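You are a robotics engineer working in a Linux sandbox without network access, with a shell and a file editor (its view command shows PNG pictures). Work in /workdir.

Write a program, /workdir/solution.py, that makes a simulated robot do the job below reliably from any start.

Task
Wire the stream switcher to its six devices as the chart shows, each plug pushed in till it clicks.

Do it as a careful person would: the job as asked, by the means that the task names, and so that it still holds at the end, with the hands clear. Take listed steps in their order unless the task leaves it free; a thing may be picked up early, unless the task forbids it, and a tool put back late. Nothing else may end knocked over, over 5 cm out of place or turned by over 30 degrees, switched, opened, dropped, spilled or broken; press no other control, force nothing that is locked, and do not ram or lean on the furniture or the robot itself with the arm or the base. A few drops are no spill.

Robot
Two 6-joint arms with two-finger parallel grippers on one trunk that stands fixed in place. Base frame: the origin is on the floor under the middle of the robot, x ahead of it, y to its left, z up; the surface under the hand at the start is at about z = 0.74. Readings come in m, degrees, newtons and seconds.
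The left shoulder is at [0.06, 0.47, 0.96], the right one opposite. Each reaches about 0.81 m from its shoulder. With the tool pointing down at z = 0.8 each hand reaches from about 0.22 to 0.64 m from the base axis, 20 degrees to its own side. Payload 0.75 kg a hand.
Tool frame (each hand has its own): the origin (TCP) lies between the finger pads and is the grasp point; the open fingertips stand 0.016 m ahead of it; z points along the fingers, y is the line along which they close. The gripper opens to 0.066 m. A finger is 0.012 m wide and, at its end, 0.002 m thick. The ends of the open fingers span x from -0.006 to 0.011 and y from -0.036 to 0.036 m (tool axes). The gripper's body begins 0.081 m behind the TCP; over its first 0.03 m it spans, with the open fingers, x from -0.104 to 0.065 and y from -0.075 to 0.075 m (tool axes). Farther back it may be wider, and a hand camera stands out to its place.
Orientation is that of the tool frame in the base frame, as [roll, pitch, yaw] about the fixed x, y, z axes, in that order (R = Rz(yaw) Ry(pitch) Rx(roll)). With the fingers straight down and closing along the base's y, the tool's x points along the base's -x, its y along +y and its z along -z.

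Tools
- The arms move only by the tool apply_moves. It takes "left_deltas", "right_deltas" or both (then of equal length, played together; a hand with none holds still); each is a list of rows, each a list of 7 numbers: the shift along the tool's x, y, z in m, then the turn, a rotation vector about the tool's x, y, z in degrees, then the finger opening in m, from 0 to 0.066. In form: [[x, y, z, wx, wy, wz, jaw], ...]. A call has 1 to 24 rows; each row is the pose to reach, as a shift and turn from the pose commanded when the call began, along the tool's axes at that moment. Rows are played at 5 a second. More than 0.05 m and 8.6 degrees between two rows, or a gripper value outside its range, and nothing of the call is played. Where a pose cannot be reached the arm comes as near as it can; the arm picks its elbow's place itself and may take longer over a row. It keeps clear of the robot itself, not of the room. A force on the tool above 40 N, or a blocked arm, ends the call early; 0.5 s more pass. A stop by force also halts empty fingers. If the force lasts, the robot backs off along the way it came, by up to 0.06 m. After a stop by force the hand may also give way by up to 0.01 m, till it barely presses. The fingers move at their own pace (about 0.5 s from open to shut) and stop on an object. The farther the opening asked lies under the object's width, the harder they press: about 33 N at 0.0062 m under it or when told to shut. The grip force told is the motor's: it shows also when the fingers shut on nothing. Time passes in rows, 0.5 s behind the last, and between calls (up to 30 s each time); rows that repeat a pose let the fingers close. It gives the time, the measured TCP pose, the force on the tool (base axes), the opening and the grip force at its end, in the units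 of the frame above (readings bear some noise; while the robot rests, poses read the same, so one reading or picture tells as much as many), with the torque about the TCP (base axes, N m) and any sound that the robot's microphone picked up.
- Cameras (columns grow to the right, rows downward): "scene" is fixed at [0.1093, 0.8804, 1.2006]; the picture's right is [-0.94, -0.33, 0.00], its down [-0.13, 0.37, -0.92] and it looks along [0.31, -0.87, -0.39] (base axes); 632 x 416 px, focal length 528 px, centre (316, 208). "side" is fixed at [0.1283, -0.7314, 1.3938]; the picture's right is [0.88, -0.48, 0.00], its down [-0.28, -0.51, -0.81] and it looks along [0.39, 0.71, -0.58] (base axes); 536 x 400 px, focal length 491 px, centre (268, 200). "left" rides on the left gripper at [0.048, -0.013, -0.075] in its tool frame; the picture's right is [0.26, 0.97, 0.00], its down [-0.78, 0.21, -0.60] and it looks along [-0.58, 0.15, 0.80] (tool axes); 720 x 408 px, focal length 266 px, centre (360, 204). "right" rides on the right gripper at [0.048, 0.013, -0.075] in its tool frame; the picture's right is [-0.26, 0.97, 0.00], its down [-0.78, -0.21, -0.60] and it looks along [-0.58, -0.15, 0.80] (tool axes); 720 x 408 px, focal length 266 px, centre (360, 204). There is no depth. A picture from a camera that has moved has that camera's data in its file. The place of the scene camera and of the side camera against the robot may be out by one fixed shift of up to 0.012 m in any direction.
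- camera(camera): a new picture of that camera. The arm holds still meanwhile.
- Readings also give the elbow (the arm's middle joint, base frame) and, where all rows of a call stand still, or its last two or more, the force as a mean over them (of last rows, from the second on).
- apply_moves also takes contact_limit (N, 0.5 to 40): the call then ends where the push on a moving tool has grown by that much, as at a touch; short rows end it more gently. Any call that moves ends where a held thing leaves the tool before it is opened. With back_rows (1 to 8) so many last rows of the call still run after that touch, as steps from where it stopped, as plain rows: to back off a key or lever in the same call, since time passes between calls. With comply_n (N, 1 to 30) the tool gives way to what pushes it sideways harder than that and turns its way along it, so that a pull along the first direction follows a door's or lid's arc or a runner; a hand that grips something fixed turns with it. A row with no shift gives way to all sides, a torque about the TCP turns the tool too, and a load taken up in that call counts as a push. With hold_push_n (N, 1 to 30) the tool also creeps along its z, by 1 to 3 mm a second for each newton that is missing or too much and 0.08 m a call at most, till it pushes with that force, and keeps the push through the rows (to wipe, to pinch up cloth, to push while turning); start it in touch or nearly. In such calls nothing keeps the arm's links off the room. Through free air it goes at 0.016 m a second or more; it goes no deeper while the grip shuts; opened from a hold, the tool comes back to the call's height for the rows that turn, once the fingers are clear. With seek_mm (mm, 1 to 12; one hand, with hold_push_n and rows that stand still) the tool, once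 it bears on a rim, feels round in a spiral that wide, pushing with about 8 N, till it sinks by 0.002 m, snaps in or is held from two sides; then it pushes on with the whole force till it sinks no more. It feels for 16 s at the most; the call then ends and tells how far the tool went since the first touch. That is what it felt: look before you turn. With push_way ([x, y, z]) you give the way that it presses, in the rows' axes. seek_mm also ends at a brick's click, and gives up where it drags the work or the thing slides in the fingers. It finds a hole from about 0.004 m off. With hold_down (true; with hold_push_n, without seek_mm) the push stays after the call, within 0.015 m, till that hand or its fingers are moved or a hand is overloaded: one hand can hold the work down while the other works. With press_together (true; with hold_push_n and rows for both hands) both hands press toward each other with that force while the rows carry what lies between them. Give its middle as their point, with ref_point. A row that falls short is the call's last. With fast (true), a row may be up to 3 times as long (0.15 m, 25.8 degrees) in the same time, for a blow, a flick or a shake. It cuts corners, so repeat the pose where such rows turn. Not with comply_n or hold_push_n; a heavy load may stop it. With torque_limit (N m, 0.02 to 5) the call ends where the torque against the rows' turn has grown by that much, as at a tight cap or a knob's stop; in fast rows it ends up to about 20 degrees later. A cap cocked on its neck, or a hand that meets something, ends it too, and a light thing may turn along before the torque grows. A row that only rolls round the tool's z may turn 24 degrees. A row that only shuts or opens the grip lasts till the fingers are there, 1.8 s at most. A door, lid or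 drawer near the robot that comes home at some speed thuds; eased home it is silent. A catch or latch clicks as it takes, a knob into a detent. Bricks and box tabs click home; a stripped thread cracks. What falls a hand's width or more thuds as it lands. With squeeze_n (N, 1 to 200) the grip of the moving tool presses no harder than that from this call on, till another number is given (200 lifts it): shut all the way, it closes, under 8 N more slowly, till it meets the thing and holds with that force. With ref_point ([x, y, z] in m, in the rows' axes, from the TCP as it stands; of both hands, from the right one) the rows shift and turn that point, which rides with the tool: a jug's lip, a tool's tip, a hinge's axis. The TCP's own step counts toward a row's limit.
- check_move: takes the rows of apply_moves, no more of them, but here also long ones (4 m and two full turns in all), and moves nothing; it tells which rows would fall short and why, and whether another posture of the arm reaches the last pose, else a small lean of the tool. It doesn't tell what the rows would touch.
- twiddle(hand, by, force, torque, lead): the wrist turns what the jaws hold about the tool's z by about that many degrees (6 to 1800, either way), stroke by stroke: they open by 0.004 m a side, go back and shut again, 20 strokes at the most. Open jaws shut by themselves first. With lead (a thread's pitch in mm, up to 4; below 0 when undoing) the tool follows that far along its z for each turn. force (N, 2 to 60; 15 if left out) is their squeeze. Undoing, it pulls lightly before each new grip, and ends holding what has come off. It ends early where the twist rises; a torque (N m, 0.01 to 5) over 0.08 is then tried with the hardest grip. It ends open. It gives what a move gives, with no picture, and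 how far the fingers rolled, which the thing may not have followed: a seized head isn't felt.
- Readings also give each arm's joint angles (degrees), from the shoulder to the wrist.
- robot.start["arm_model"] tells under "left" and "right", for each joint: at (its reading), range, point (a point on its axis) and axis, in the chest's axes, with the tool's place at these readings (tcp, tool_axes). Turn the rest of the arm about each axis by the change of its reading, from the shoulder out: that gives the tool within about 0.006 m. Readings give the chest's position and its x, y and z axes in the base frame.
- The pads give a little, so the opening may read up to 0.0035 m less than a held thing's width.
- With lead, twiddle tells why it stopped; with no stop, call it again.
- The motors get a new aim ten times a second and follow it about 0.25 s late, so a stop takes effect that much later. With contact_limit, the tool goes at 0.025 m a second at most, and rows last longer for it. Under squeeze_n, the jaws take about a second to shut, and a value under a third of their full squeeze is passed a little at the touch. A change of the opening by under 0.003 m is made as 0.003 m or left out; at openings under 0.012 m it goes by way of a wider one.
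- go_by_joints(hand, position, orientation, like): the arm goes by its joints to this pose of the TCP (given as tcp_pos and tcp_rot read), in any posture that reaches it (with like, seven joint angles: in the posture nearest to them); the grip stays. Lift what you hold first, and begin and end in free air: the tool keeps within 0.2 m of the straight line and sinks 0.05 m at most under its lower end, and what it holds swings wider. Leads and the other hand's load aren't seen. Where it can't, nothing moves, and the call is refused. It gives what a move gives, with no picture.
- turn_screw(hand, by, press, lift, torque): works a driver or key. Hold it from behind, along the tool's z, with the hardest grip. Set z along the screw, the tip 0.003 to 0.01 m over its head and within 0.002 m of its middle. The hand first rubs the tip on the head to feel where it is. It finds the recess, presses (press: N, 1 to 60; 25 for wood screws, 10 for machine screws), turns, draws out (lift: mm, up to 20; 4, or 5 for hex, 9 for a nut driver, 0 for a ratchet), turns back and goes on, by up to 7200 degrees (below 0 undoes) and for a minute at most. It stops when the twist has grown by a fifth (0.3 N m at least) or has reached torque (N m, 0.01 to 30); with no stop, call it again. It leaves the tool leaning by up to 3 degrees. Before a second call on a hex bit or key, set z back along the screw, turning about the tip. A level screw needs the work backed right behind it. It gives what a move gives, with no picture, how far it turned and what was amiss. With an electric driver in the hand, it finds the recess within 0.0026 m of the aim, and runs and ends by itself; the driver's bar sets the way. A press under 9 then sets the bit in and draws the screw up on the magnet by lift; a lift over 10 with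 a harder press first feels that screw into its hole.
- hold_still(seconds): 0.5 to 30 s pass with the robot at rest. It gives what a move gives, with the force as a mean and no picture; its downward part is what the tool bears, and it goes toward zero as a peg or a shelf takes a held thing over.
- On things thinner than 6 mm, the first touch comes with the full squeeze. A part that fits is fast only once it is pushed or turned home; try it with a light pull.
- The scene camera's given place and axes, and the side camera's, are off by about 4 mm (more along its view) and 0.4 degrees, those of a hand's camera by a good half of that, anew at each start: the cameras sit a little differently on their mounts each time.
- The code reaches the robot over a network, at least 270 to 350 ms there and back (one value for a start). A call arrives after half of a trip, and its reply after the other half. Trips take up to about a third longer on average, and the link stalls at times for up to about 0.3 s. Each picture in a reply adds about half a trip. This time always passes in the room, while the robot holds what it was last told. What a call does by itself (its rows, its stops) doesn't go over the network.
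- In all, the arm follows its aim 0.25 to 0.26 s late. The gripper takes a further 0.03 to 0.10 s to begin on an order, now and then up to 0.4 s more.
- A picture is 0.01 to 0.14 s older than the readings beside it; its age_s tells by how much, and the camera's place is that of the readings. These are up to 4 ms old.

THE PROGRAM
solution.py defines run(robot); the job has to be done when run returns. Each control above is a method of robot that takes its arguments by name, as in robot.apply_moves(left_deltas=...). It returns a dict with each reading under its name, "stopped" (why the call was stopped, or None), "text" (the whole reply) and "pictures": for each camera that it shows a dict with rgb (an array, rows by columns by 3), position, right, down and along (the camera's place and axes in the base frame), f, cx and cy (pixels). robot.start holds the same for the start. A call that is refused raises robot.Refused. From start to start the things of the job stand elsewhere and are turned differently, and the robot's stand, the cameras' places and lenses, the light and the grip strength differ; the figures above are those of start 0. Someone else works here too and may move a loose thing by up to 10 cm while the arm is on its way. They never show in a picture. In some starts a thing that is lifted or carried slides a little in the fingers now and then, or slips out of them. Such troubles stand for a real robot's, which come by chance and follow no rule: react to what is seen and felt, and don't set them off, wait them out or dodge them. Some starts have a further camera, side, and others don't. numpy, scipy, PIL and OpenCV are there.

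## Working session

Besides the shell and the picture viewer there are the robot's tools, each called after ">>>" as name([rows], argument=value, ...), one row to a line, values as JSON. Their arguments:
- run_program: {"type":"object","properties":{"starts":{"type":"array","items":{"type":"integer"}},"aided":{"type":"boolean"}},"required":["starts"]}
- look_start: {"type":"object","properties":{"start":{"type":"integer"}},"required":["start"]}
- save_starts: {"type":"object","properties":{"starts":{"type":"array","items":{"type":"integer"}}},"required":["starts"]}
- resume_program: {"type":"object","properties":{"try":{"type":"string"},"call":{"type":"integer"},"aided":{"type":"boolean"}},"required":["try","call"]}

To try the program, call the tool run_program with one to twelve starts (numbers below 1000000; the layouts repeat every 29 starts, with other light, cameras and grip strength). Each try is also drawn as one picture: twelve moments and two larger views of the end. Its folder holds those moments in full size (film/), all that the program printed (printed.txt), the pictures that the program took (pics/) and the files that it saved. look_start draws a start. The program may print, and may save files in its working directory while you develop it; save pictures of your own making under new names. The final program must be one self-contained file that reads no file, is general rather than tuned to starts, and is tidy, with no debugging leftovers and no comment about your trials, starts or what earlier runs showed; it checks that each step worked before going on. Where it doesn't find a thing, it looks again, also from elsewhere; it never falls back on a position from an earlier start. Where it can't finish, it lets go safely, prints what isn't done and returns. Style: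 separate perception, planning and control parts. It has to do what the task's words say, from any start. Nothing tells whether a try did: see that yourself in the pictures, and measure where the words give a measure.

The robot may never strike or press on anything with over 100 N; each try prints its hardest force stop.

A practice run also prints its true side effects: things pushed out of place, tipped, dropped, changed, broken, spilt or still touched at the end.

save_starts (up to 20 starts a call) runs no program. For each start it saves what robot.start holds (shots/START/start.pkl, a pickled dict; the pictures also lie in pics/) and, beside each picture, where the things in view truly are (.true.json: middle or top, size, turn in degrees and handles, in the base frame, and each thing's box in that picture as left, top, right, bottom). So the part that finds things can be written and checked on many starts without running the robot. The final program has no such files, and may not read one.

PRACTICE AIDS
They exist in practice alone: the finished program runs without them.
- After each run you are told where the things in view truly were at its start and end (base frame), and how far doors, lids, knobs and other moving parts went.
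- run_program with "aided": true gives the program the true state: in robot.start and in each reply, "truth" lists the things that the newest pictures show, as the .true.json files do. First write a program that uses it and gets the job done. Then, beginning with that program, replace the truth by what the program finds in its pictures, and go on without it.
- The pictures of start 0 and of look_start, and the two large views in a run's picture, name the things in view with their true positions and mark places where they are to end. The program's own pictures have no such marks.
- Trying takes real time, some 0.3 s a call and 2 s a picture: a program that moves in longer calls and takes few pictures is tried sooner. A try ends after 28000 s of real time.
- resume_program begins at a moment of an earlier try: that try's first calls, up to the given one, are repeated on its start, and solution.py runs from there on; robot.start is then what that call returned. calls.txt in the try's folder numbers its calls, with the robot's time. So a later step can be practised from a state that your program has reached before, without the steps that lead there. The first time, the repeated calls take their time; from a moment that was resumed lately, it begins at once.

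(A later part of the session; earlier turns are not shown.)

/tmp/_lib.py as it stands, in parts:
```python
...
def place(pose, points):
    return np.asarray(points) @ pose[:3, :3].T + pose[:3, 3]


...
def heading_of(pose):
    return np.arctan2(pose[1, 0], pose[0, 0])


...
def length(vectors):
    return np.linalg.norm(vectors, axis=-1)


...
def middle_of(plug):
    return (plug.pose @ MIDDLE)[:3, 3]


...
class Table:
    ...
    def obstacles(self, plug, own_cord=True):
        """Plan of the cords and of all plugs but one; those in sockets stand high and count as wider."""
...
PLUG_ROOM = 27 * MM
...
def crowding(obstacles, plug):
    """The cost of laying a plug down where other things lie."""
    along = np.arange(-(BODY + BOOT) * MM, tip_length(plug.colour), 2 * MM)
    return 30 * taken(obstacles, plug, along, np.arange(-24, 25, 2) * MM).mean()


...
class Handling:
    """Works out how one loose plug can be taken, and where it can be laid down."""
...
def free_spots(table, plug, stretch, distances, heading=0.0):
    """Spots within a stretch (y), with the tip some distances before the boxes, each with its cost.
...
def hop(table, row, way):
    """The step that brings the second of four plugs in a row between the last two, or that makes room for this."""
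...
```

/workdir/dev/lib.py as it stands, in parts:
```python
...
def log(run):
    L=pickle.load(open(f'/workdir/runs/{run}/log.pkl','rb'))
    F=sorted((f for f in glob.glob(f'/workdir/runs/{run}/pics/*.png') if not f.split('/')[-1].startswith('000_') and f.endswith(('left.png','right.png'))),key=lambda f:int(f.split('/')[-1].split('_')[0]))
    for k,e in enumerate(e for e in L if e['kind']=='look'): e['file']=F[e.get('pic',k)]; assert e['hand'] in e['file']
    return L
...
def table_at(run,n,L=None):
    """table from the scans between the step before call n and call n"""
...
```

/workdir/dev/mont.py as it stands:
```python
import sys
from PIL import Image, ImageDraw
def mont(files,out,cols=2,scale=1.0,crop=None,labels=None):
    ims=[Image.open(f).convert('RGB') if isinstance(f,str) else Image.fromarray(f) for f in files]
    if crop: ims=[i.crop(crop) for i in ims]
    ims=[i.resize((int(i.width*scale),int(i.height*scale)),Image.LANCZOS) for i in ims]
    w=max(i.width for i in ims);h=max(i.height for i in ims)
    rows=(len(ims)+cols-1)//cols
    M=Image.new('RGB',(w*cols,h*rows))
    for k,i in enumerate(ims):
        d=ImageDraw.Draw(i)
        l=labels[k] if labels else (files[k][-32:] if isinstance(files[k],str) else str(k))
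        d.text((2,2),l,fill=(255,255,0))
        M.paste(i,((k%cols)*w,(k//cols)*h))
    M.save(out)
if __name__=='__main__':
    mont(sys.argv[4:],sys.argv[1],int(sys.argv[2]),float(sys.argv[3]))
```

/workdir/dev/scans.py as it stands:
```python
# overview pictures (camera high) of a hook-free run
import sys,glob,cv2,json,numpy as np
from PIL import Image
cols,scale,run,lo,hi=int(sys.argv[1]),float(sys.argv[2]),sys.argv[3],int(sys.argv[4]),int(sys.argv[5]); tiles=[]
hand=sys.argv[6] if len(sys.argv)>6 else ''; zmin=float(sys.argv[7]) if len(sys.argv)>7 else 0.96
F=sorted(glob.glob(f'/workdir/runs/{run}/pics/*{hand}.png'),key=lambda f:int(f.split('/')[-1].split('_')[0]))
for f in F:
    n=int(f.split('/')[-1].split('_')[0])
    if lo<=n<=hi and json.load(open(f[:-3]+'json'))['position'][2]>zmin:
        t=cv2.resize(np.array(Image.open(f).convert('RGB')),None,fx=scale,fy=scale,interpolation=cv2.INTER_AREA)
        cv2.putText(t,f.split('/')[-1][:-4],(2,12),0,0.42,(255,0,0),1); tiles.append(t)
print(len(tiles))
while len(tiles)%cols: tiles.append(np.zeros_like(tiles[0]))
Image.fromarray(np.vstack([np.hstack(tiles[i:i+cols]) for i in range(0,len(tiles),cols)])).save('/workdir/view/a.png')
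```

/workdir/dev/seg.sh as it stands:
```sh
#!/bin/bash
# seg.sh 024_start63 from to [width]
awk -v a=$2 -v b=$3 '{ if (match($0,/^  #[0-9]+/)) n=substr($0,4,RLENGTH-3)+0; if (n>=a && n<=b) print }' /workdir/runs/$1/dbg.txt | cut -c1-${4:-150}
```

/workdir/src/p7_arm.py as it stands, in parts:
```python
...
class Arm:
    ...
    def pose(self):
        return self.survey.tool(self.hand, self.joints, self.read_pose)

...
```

View /workdir/view/a.png

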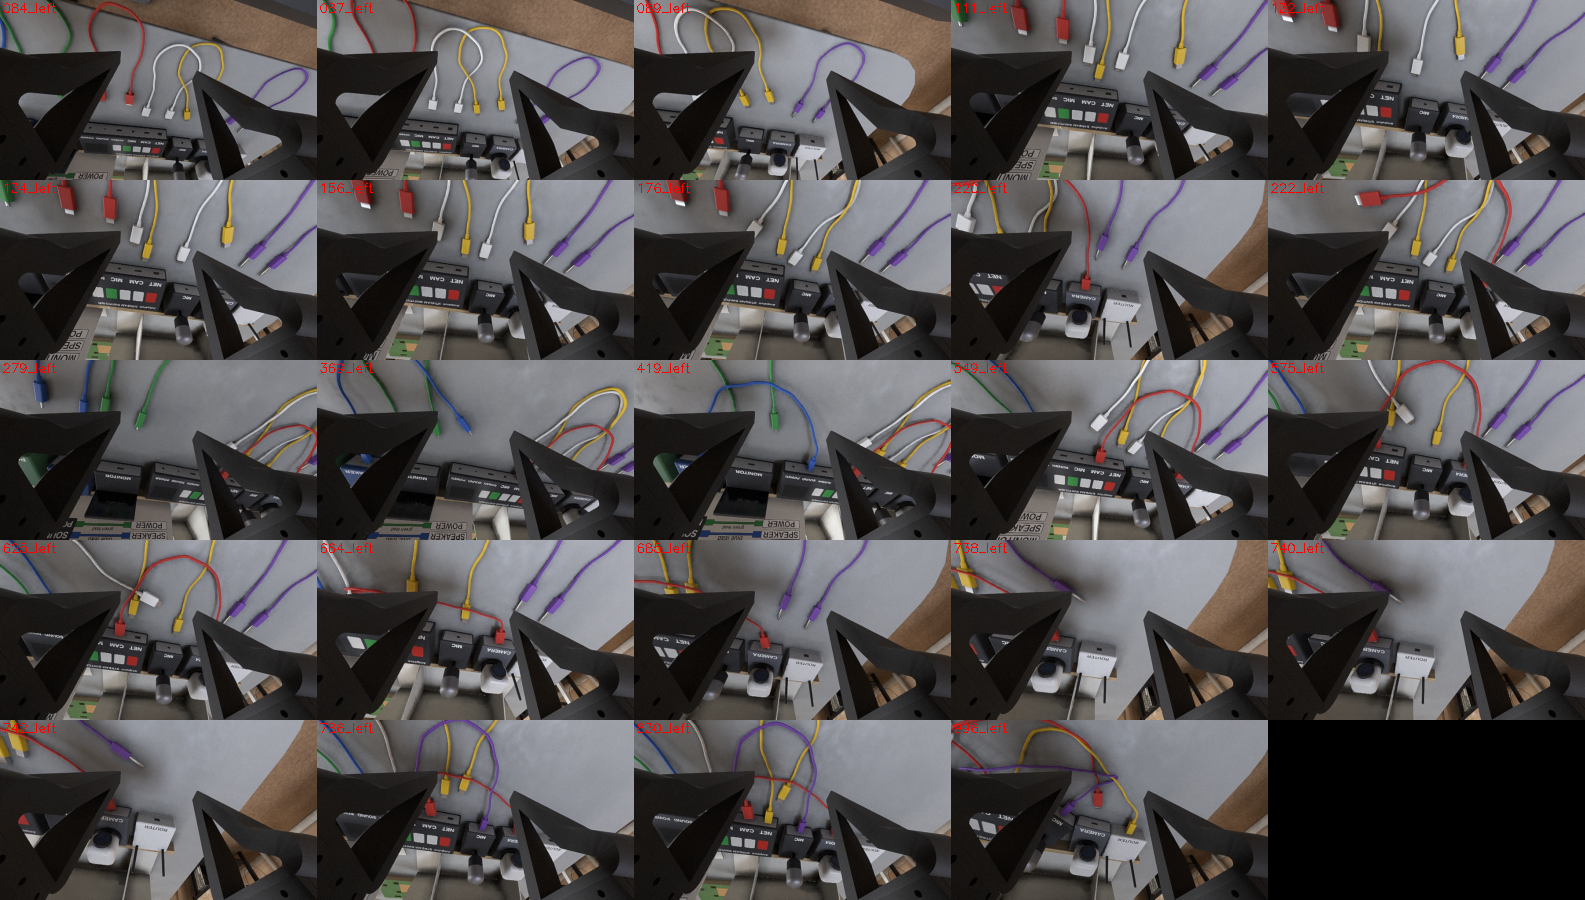

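```bash
cd /workdir && python3 dev/scans.py 5 0.44 026_start1011 108 182 left 0
```

```text
22
```

View /workdir/view/a.png

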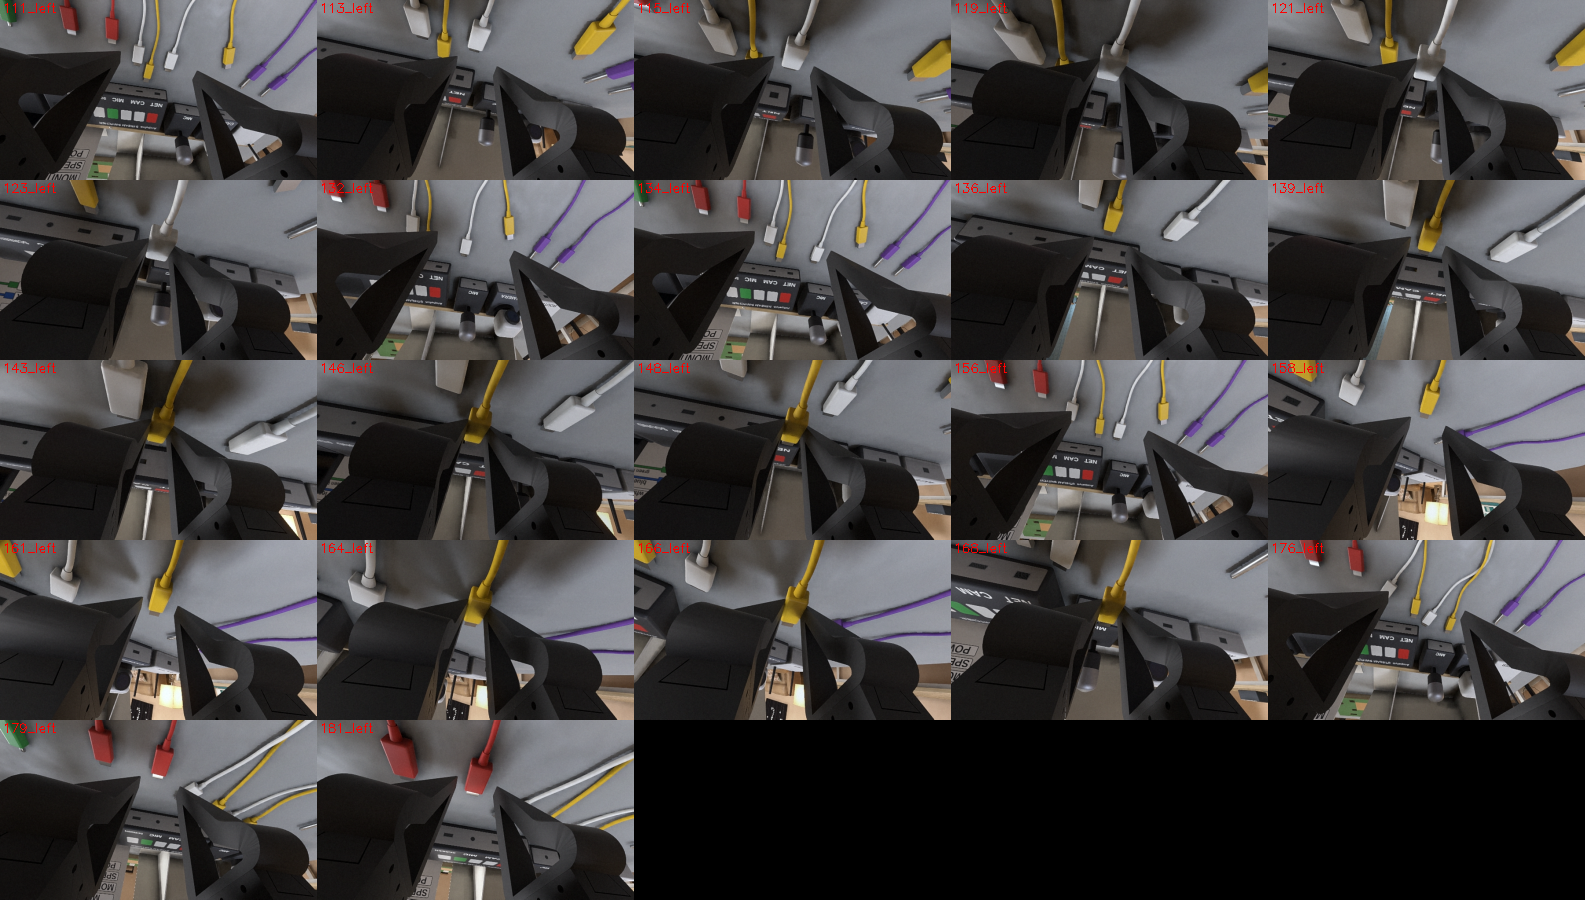

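```bash
cd /workdir && python3 dev/scans.py 6 0.37 026_start1006 60 760 ""
```

```text
34
```

View /workdir/view/a.png

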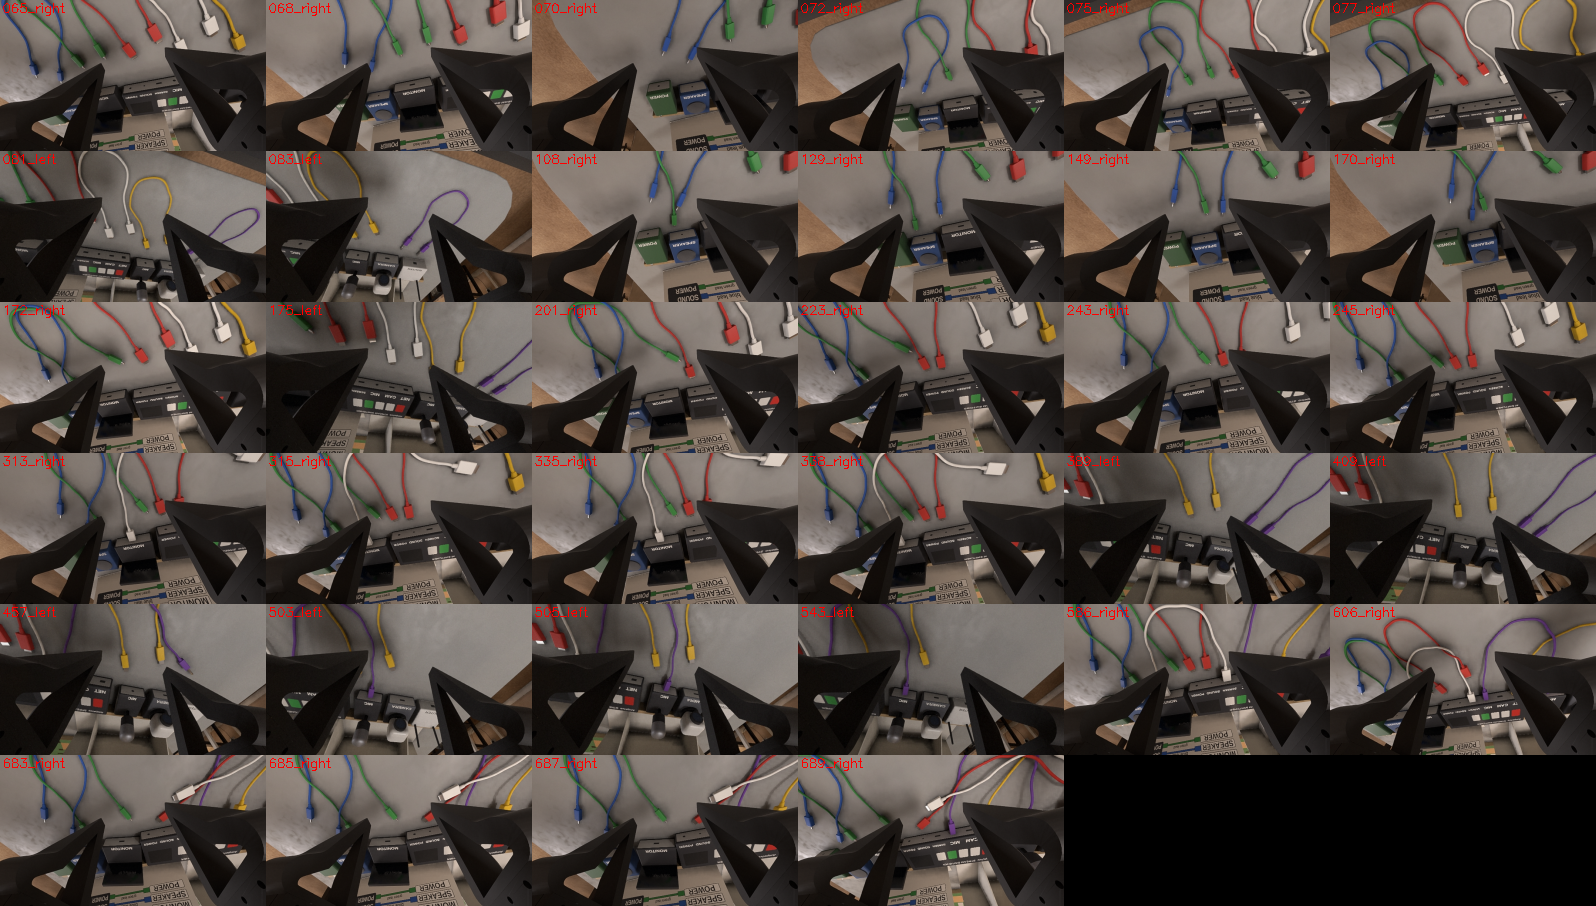

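```bash
cd /workdir && python3 dev/scans.py 7 0.32 026_start1016 70 1432 ""
```

```text
91
```

View /workdir/view/a.png

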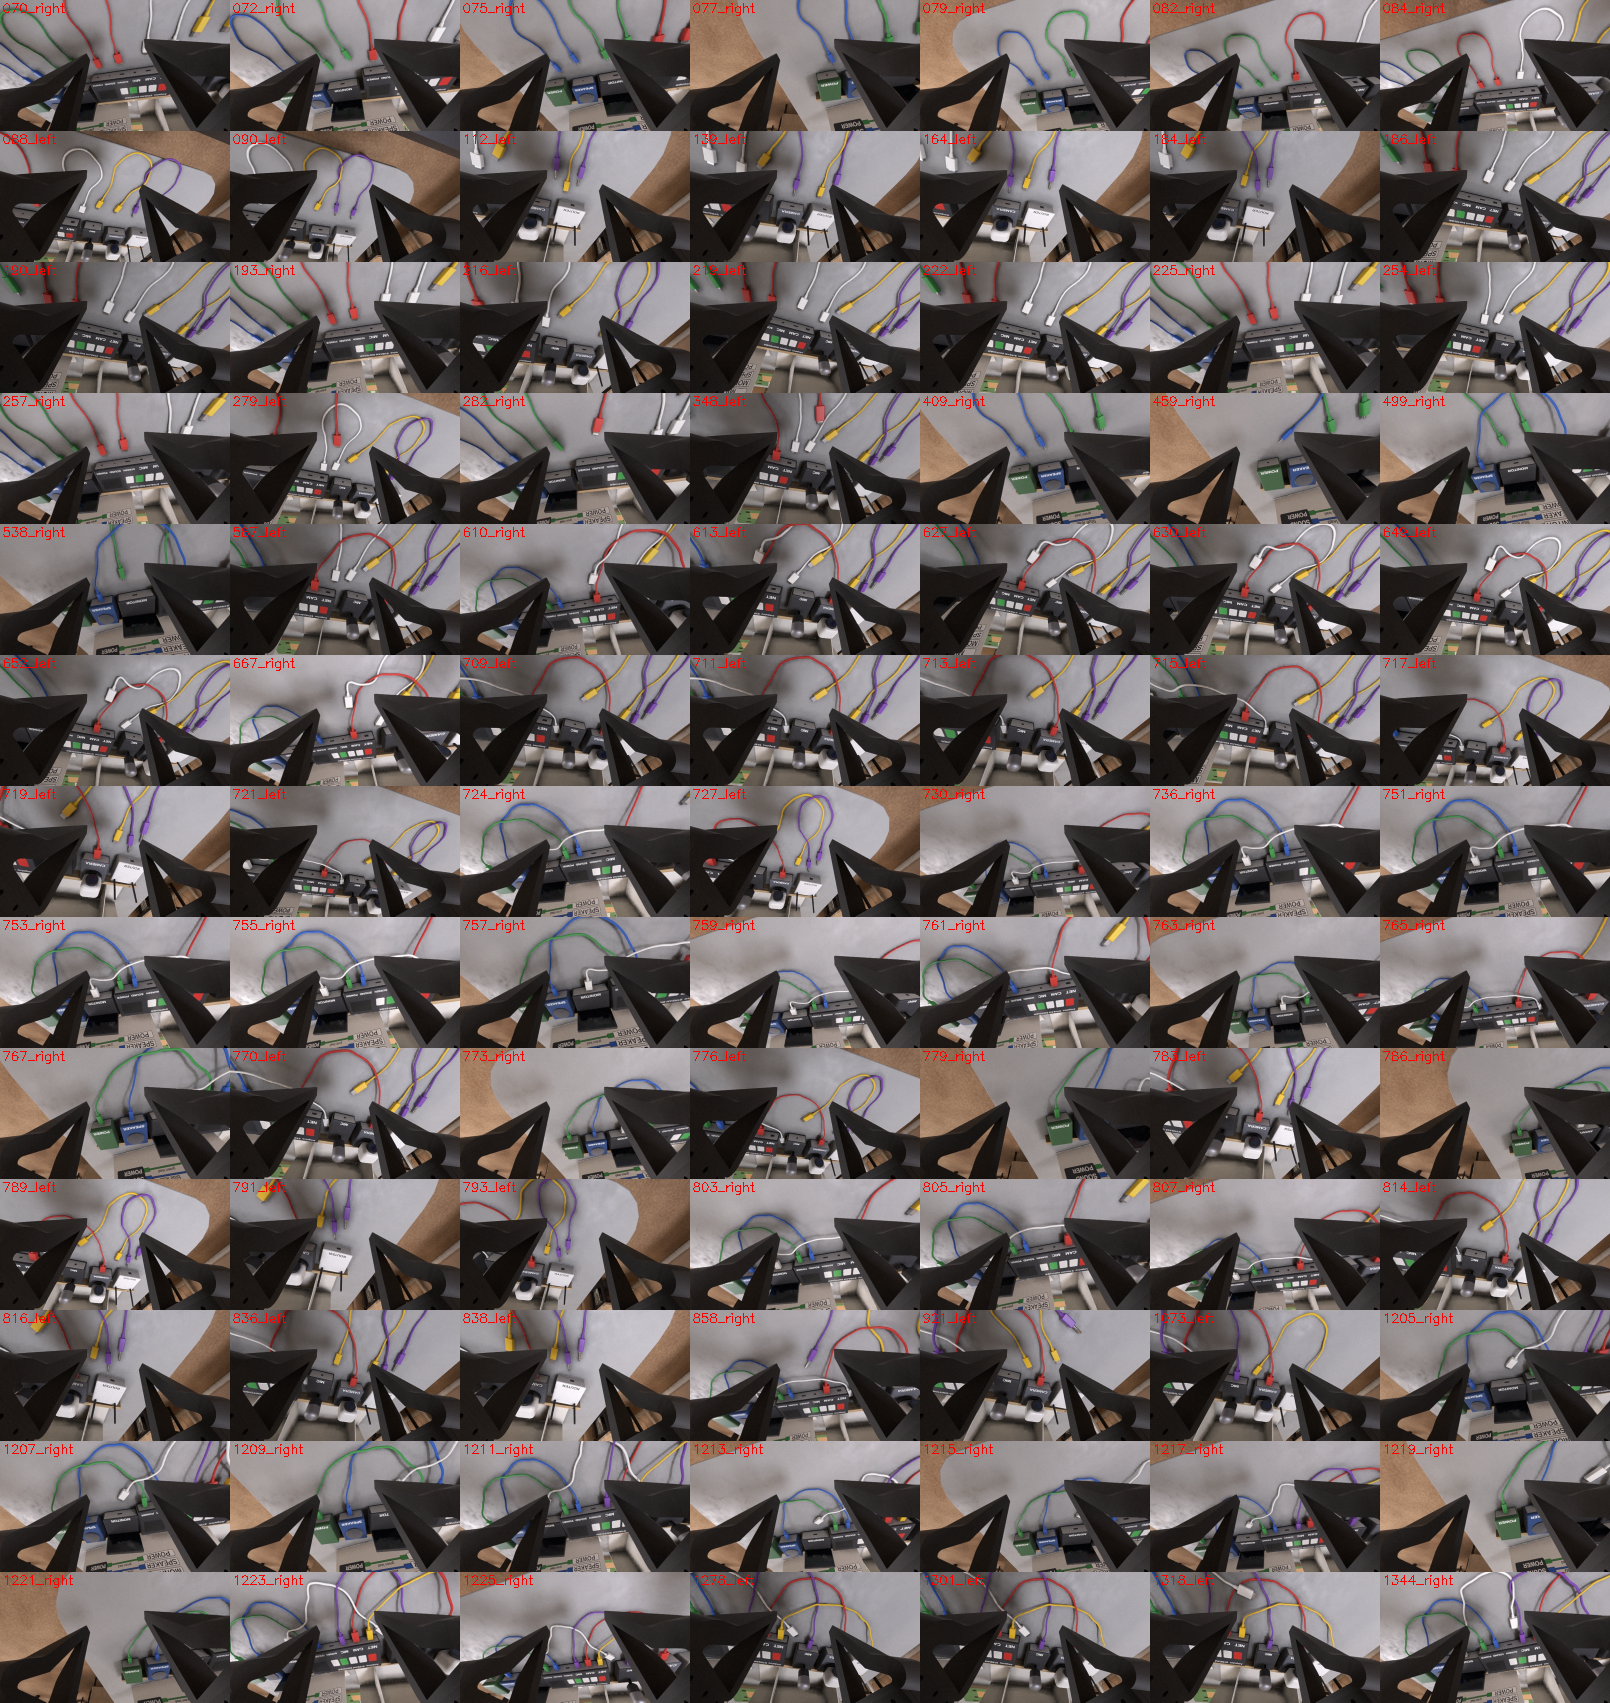

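```bash
cd /workdir/dev && cat > t55.py <<'E'
from lib import *
import os
n=0
for d in sorted(glob.glob('/workdir/runs/01[7-9]_*')+glob.glob('/workdir/runs/02*')):
    if not os.path.exists(d+'/log.pkl'): continue
    L=[e for e in pickle.load(open(d+'/log.pkl','rb')) if e['kind']=='look']
    if len(L)<80: continue
    n+=1
    first=next(e for e in L if e['n']>70 and len(e['boxes'])==7)['boxes'] if any(len(e['boxes'])==7 for e in L) else None
    if not first: continue
    out=[]
    for b,P in L[-1]['boxes'].items():
        c=lambda T: place(T,(0.035,0,0))
        dd=length(c(P)-c(first[b]))*1e3; t=np.degrees(heading_of(P)-heading_of(first[b]))
        if dd>28 or abs(t)>14: out.append(f"{b} {dd:.0f}mm {t:.0f}deg")
    if out: print(os.path.basename(d),out, open(d+'/printed.txt').read().count('Not done'))
print(n)
E
python3 t55.py; grep -h "unhooked" ../runs/02[2-5]*/dbg.txt | cut -c1-120
```

```text
017_start19 ['power 37mm 19deg'] 0
018_start25 ['power 54mm -5deg'] 3
018_start33 ['router 35mm -12deg'] 1
019_start36 ['speaker 63mm -73deg'] 0
020_start48 ['power 37mm 20deg'] 0
020_start54 ['switcher 273mm 14deg', 'mic 40mm -8deg', 'power 14mm -17deg'] 8
022_start56 ['mic 31mm 4deg', 'power 33mm 5deg'] 0
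022_start73 ['power 29mm 2deg'] 0
022_start77 ['power 38mm 19deg'] 0
022_start81 ['mic 32mm 27deg'] 0
024_start102 ['power 28mm 1deg'] 0
024_start57 ['power 28mm 3deg'] 0
025_start628 ['power 38mm 18deg'] 0
84
!! #153 unhooked g(460,-64,1) g(433,-198,-17) r(453,-24,20) r(391,4,20)
!! #157 unhooked y(429,379,32) y(492,260,9) w(476,188,-3) w(510,221,-4)
!! #156 unhooked p(473,417,17) p(512,296,1) y(533,255,-8) y(490,228,-7)
!! #150 unhooked y(516,167,2) y(502,297,19) w(519,127,-15) w(471,95,-15)
!! #151 unhooked g(496,-33,-1) g(432,-199,-39) r(497,5,21) r(438,37,19)
!! #157 unhooked w(500,-83,-3) w(477,52,17) r(490,-131,-28) r(419,-156,-27)
!! #149 unhooked r(432,38,44) r(486,-144,0) g(512,-183,-12) g(441,-226,-18)
!! #149 unhooked g(445,-65,0) g(433,-198,-19) r(441,-29,14) r(394,4,10)
!! #149 unhooked y(429,378,29) y(493,252,5) w(476,183,3) w(511,211,-4)
!! #153 unhooked w(498,-86,-3) w(476,53,18) r(469,-123,-16) r(420,-154,-16)
!! #155 unhooked r(500,-144,0) r(432,38,44) g(441,-224,-18) g(510,-186,-14)
!! #152 unhooked g(448,-63,1) g(433,-198,-22) r(455,-27,20) r(392,5,21)
!! #134 unhooked y(429,378,31) y(493,254,6) w(496,295,1) w(475,186,-6)
!! #150 unhooked y(517,164,-3) y(502,297,19) w(517,127,-16) w(471,95,-15)
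!! #186 unhooked g(432,-199,-39) g(494,-38,-4) r(494,2,16) r(438,37,17)
!! #162 unhooked p(473,417,21) p(513,296,1) y(490,228,-9) y(530,254,-14)
!! #151 unhooked y(456,121,-33) y(511,272,-2) p(508,314,13) p(460,341,10)
!! #150 unhooked g(447,-42,33) g(495,-199,-3) b(499,-237,-24) b(393,-277,-37)
```

```bash
cd /workdir && grep -h "^boxes" runs/025_start628/dbg.txt runs/022_start77/dbg.txt runs/024_start102/dbg.txt runs/022_start56/dbg.txt; grep "look" runs/025_start628/dbg.txt | grep "'pow'.*\[" | cut -c1-90 | tail -12; grep -l "#134 unhooked" runs/02*/dbg.txt; dev/seg.sh 024_start141 70 160 170 | grep -v "^  #\|look\|sight\|grasped"; sed -n 40,110p dev/lib.py
```

```text
boxes {'switcher': [552.0, 43.0, 0.0], 'router': [564.0, 447.0, 1.0], 'camera': [561.0, 333.0, 0.0], 'mic': [565.0, 233.0, -1.0], 'monitor': [568.0, -162.0, 0.0], 'speaker': [569.0, -272.0, 0.0], 'power': [542.0, -369.0, -18.0]}
boxes {'switcher': [552.0, 42.0, 0.0], 'router': [564.0, 446.0, 1.0], 'camera': [561.0, 333.0, 0.0], 'mic': [564.0, 232.0, -1.0], 'monitor': [568.0, -163.0, 0.0], 'speaker': [568.0, -273.0, 0.0], 'power': [541.0, -370.0, -18.0]}
boxes {'switcher': [523.0, 42.0, 0.0], 'router': [563.0, 437.0, -0.0], 'camera': [557.0, 331.0, 0.0], 'mic': [562.0, 231.0, 0.0], 'monitor': [562.0, -164.0, -0.0], 'speaker': [561.0, -274.0, -0.0], 'power': [528.0, -366.0, -1.0]}
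boxes {'switcher': [552.0, 39.0, -0.0], 'router': [554.0, 445.0, -3.0], 'camera': [563.0, 329.0, -0.0], 'mic': [537.0, 233.0, -4.0], 'monitor': [566.0, -167.0, -0.0], 'speaker': [565.0, -277.0, -0.0], 'power': [528.0, -375.0, -4.0]}
  look 593 {'mon': 0.97, 'spe': 1.0, 'pow': 1.0}  held [-10.4  -0.6  21.3][ 179.4  -30.9 -
  look 654 {'swi': 1.0, 'mon': 1.0, 'pow': 0.96}  held [-8.9 -0.4 21.9][ 179.8  -31.2 -179
  look 743 {'mon': 0.94, 'spe': 1.0, 'pow': 1.0}  held [-10.4  -0.   21.6][179.8 -30.6 179
  look 745 {'pow': 1.0} [ 542.2 -370.   -19.3] held [-10.6  -0.1  21.5][179.6 -30.4 179.7]
  look 747 {'pow': 1.0} [ 542.4 -369.8  -19.4] held [-10.4  -0.2  21.7][179.7 -30.7 179.7]
  look 750 {'pow': 0.88} [ 542.7 -369.   -19.8] held [-10.4  -0.2  21.6][179.8 -30.7 179.5
  look 752 {'pow': 0.93} [ 542.7 -368.8  -19.9] held [-10.4  -0.2  21.6][179.8 -30.7 179.5
  look 757 {'pow': 1.0} [ 544.1 -369.5  -20.3] held [-10.4  -0.2  21.6][179.8 -30.7 179.5]
  look 764 {'pow': 1.0} [ 546.7 -374.6  -18.8] held [-10.4  -0.2  21.6][179.8 -30.7 179.5]
  look 772 {'pow': 1.0} [ 554.2 -379.5  -17.8] held [-10.4  -0.2  21.6][179.8 -30.7 179.5]
  look 780 {'pow': 0.95} [ 558.8 -393.4  -11.5] held [-10.4  -0.2  21.6][179.8 -30.7 179.5
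  look 786 {'pow': 1.0} [ 563.8 -409.6   -2.3] held [-11.9  -0.1  22.5][179.8 -30.7 179.5]
runs/024_start141/dbg.txt
    under []
    under []
    under []
    under []
    under [0.352]
    under [0.264]
    under []
    under []
!! #78 hooks [('yellow', 'white')]
  map y(427,369,26) y(457,305,20) w(466,249,-1) w(470,178,-5) | hop -1.0
== #78 spot y(457,305,20) z746 s1.00 l lean31 back18 gap7 pull0 y(505,214,0)
  map y(429,377,27) w(471,257,0) y(505,213,-3) w(475,187,-3) | hop -1.0
== #96 spot w(471,257,0) z746 s0.91 l lean31 back18 gap7 pull0 w(493,296,0)
  map y(429,377,28) w(494,294,1) y(505,213,-3) w(475,187,-4) | hop -1.0
== #116 spot y(505,213,-3) z747 s1.00 l lean31 back18 gap4 pull0 y(490,252,0)
  map y(429,378,31) w(496,295,1) y(493,254,6) w(475,186,-6) | hop -1.0
!! #134 no aside w(496,295,1)
!! #134 unhooked y(429,378,31) y(493,254,6) w(496,295,1) w(475,186,-6)
  map y(429,378,31)* y(493,254,6)* r(440,136,1)* r(442,67,1)* p(450,452,-7)* p(461,522,-7)* w(496,295,1)* w(475,186,-6)* b(444,-212,-11) b(457,-144,-12) g(453,-33,-9) g(4
!! #134 no aside w(475,186,-6)
== #134 spot y(429,378,31) z746 s1.00 l lean28 back18 gap7 pull0 y(522,342,0)
  map y(493,254,6) y(522,342,0) r(440,136,1) r(442,67,1) p(450,452,-7) p(461,522,-7) w(496,295,1) w(475,186,-6) b(444,-212,-11) b(457,-144,-12) g(453,-33,-9) g(442,-102,-
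  map y(519,343,3)* y(498,252,1)* r(440,136,3)* r(441,68,2)* p(450,452,-8)* p(461,524,-3)* w(524,280,-18)* w(474,182,-27)* b(444,-212,-11) b(457,-144,-12) g(453,-33,-9) g
== #152 spot w(524,280,-18) z744 s0.91 l lean22 back18 gap7 pull0 w(478,290,0)
        elif s.hand not in S.locked:
            if not S.lock(s): continue
            sh={}
        else: sh=S.update(s)
        if S.known: S.discover(s,[b for b in BOXES if b not in S.known])
        s.cam=S.camera(s); s.tool=S.tool_in(s); s.sh=sh; s.mount=S.mount(s.hand)
        if rep: out.append(s)
    return S,out
def load_sv(run):
    L=pickle.load(open(f'/tmp/sv_{run}.pkl','rb')); out=[]
    for d in L[:-1]:
        s=Sight(d['hand'],dict(rgb=d['rgb'],f=266.,cx=360.,cy=204.,right=[1,0,0],down=[0,1,0],along=[0,0,1],position=[0,0,0]),None,d['jaw']); s.cam=d['cam']; s.hidden=d['hidden']; s.sh=d['sh']; out.append(s)
    return out,L[-1]
def draw_plug(im,s,colour,pose,k=2,c=(0,255,255)):
    for pc in plug_pieces(colour): dots(im,s.outline(pc,pose,3)[1],c,k)
from util import loadpic
def log(run):
    L=pickle.load(open(f'/workdir/runs/{run}/log.pkl','rb'))
    F=sorted((f for f in glob.glob(f'/workdir/runs/{run}/pics/*.png') if not f.split('/')[-1].startswith('000_') and f.endswith(('left.png','right.png'))),key=lambda f:int(f.split('/')[-1].split('_')[0]))
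    for k,e in enumerate(e for e in L if e['kind']=='look'): e['file']=F[e.get('pic',k)]; assert e['hand'] in e['file']
    return L
def sight_of(run,e):
    s=Sight(e['hand'],loadpic(e['file']),e['joints'],e['jaw'])
    s.cam=e['cam']; s.mount=e['mount']; s.tool=e['tool']; s.sh=e['fits']; s.n=e['n']; s.boxes=e['boxes']
    s.hidden=s.cover(finger_pieces(s.jaw),inverse(s.mount),3); return s
def sights(run,dz=0):
    P=[sight_of(run,e) for e in log(run) if e["kind"]=="look"]
    for s in P: s.cam=raised(s.cam,dz)
    return P
def state_at(run,n):
    """survey as it was before the first look after call n"""
    L=[e for e in log(run) if e['kind']=='look']; S=new_survey(start(int(run.split('start')[1])%29))
    e=next(e for e in L if e['n']>=n); S.estimate=Estimate(*[x.copy() for x in e['before']]); S.known=list(e['known']); S.locked=set(HANDS)
    return S,e
import re
def table_at(run,n,L=None):
    """table from the scans between the step before call n and call n"""
    L=L or [e for e in log(run) if e['kind']=='look']; T=open(f'/workdir/runs/{run}/dbg.txt').read()
    last=max([0]+[int(m) for m in re.findall(r'== #(\d+)',T) if int(m)<n])
    es=[e for e in L if last<e['n']<=n and e.get('scan')]
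    S=new_survey(start(int(run.split('start')[1])%29)); e=next((x for x in L if x['n']>es[-1]['n']),es[-1])
    S.estimate=Estimate(*[x.copy() for x in e['before']]); S.known=list(e['known']); S.locked=set(HANDS); S.filled=set(es[-1]['filled'])
    S.camera=lambda s,state=None: s.cam; tb=Table(S); tb.sights=[]
    for e in es: s=sight_of(run,e); tb.update(s); tb.sights.append(s)
    return tb
def table_image(tb,y0,y1,x0=.22,x1=.58,res=.001):
    from plan import topdown
    out=None
    for s in tb.sights:
        im,to=topdown(s,y0,y1,x0,x1,res,TABLE+.008)
        xs=np.arange(x1,x0,-res); ys=np.arange(y1,y0,-res); P=np.dstack([*np.meshgrid(xs,ys,indexing='ij'),np.full((len(xs),len(ys)),TABLE+.008)])
        pts=place(inverse(s.cam),P); ok=s.shows(s.project(pts),s.hidden)&(pts[...,2]>.03)&(length(pts)<.42)
        out=im*ok[...,None] if out is None else np.where(ok[...,None],im,out)
    return np.ascontiguousarray(out.astype(np.uint8)),to
def draw_cord(im,to,tb,cord):
    for k in cord:
        q=to(k.place.pose[None,:3,3])[0]; cv2.circle(im,(int(q[0]),int(q[1])),2,(0,255,255) if is_visible(tb,k) else (255,0,255),-1)
```

```bash
cd /workdir/dev && cat > t56.py <<'E'
from lib import *
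tb=table_at('024_start141',134)
row=sorted(tb.loose['yellow']+tb.loose['white'],key=lambda p:-middle_of(p)[1])
print([(p.colour,(middle_of(p)*1e3).round()) for p in row])
way=-1
_, hopper, hurdle, last = (way * middle_of(plug)[1] for plug in row)
st=way*np.array((hurdle+PLUG_ROOM,last-PLUG_ROOM)); print(st)
H=Handling(tb,row[1]); print(len(H.picks))
ob=tb.obstacles(row[1],own_cord=False)
for c,s in free_spots(tb,row[1],st,(0.015,0.03,0.045,0.06)): print(round(c,2),round(crowding(ob,s),2),(s.pose[:2,3]*1e3).round())
print(hop(tb,row,way))
E
python3 t56.py
```

```text
[('yellow', array([415., 370., 746.])), ('white', array([479., 295., 745.])), ('yellow', array([476., 252., 747.])), ('white', array([458., 188., 746.]))]
[0.2248 0.2149]
34
4.71 4.18 [509. 225.]
5.93 5.52 [494. 225.]
5.6 5.19 [479. 225.]
4.63 4.1 [464. 225.]
2.69 2.11 [509. 215.]
4.84 4.38 [494. 215.]
6.72 6.26 [479. 215.]
6.18 5.61 [464. 215.]
None
```

```bash
cd /workdir && cat src/p*.py | cmp - solution.py && cmp solution.py old/final_026.py && echo same; wc -l solution.py src/p*.py; ls; ls dev
```

```text
same
  2497 solution.py
   156 src/p1_geometry.py
    86 src/p2_things.py
   186 src/p3_edges.py
   291 src/p4_survey.py
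   472 src/p5_plugs.py
   383 src/p6_planning.py
   209 src/p7_arm.py
   352 src/p8_plugging.py
   362 src/p9_job.py
  4994 total
__pycache__
dev
old
pics
runs
shots
solution.py
src
start0
view
armfit.py
ba.py
ba2.py
ba3.py
base.py
bk.py
c.py
e1.py
e2.py
e3.py
ed.py
ev.sh
exp_rub.py
ff.py
h1.py
hooks.py
kin.py
last.py
lib.py
lo.py
mk.sh
mont.py
pecks.sh
pk.py
plan.py
plot.py
scans.py
seat.py
seg.sh
show.py
sl.py
sum.sh
t1.py
t10.py
t11.py
t12.py
t13.py
t14.py
t15.py
t16.py
t17.py
t18.py
t19.py
t2.py
t20.py
t21.py
t22.py
t23.py
t3.py
t30.py
t31.py
t32.py
t33.py
t34.py
t35.py
t36.py
t37.py
t38.py
t39.py
t4.py
t40.py
t41.py
t42.py
t43.py
t44.py
t45.py
t5.py
t50.py
t51.py
t52.py
t53.py
t54.py
t55.py
t56.py
t6.py
t7.py
t8.py
t9.py
top.py
track.py
util.py
vis0.py
x1.py
x2.py
x3.py
x4.py
x_scan.py
x_swing.py
xc.py
zoom.py
zoom2.py
```

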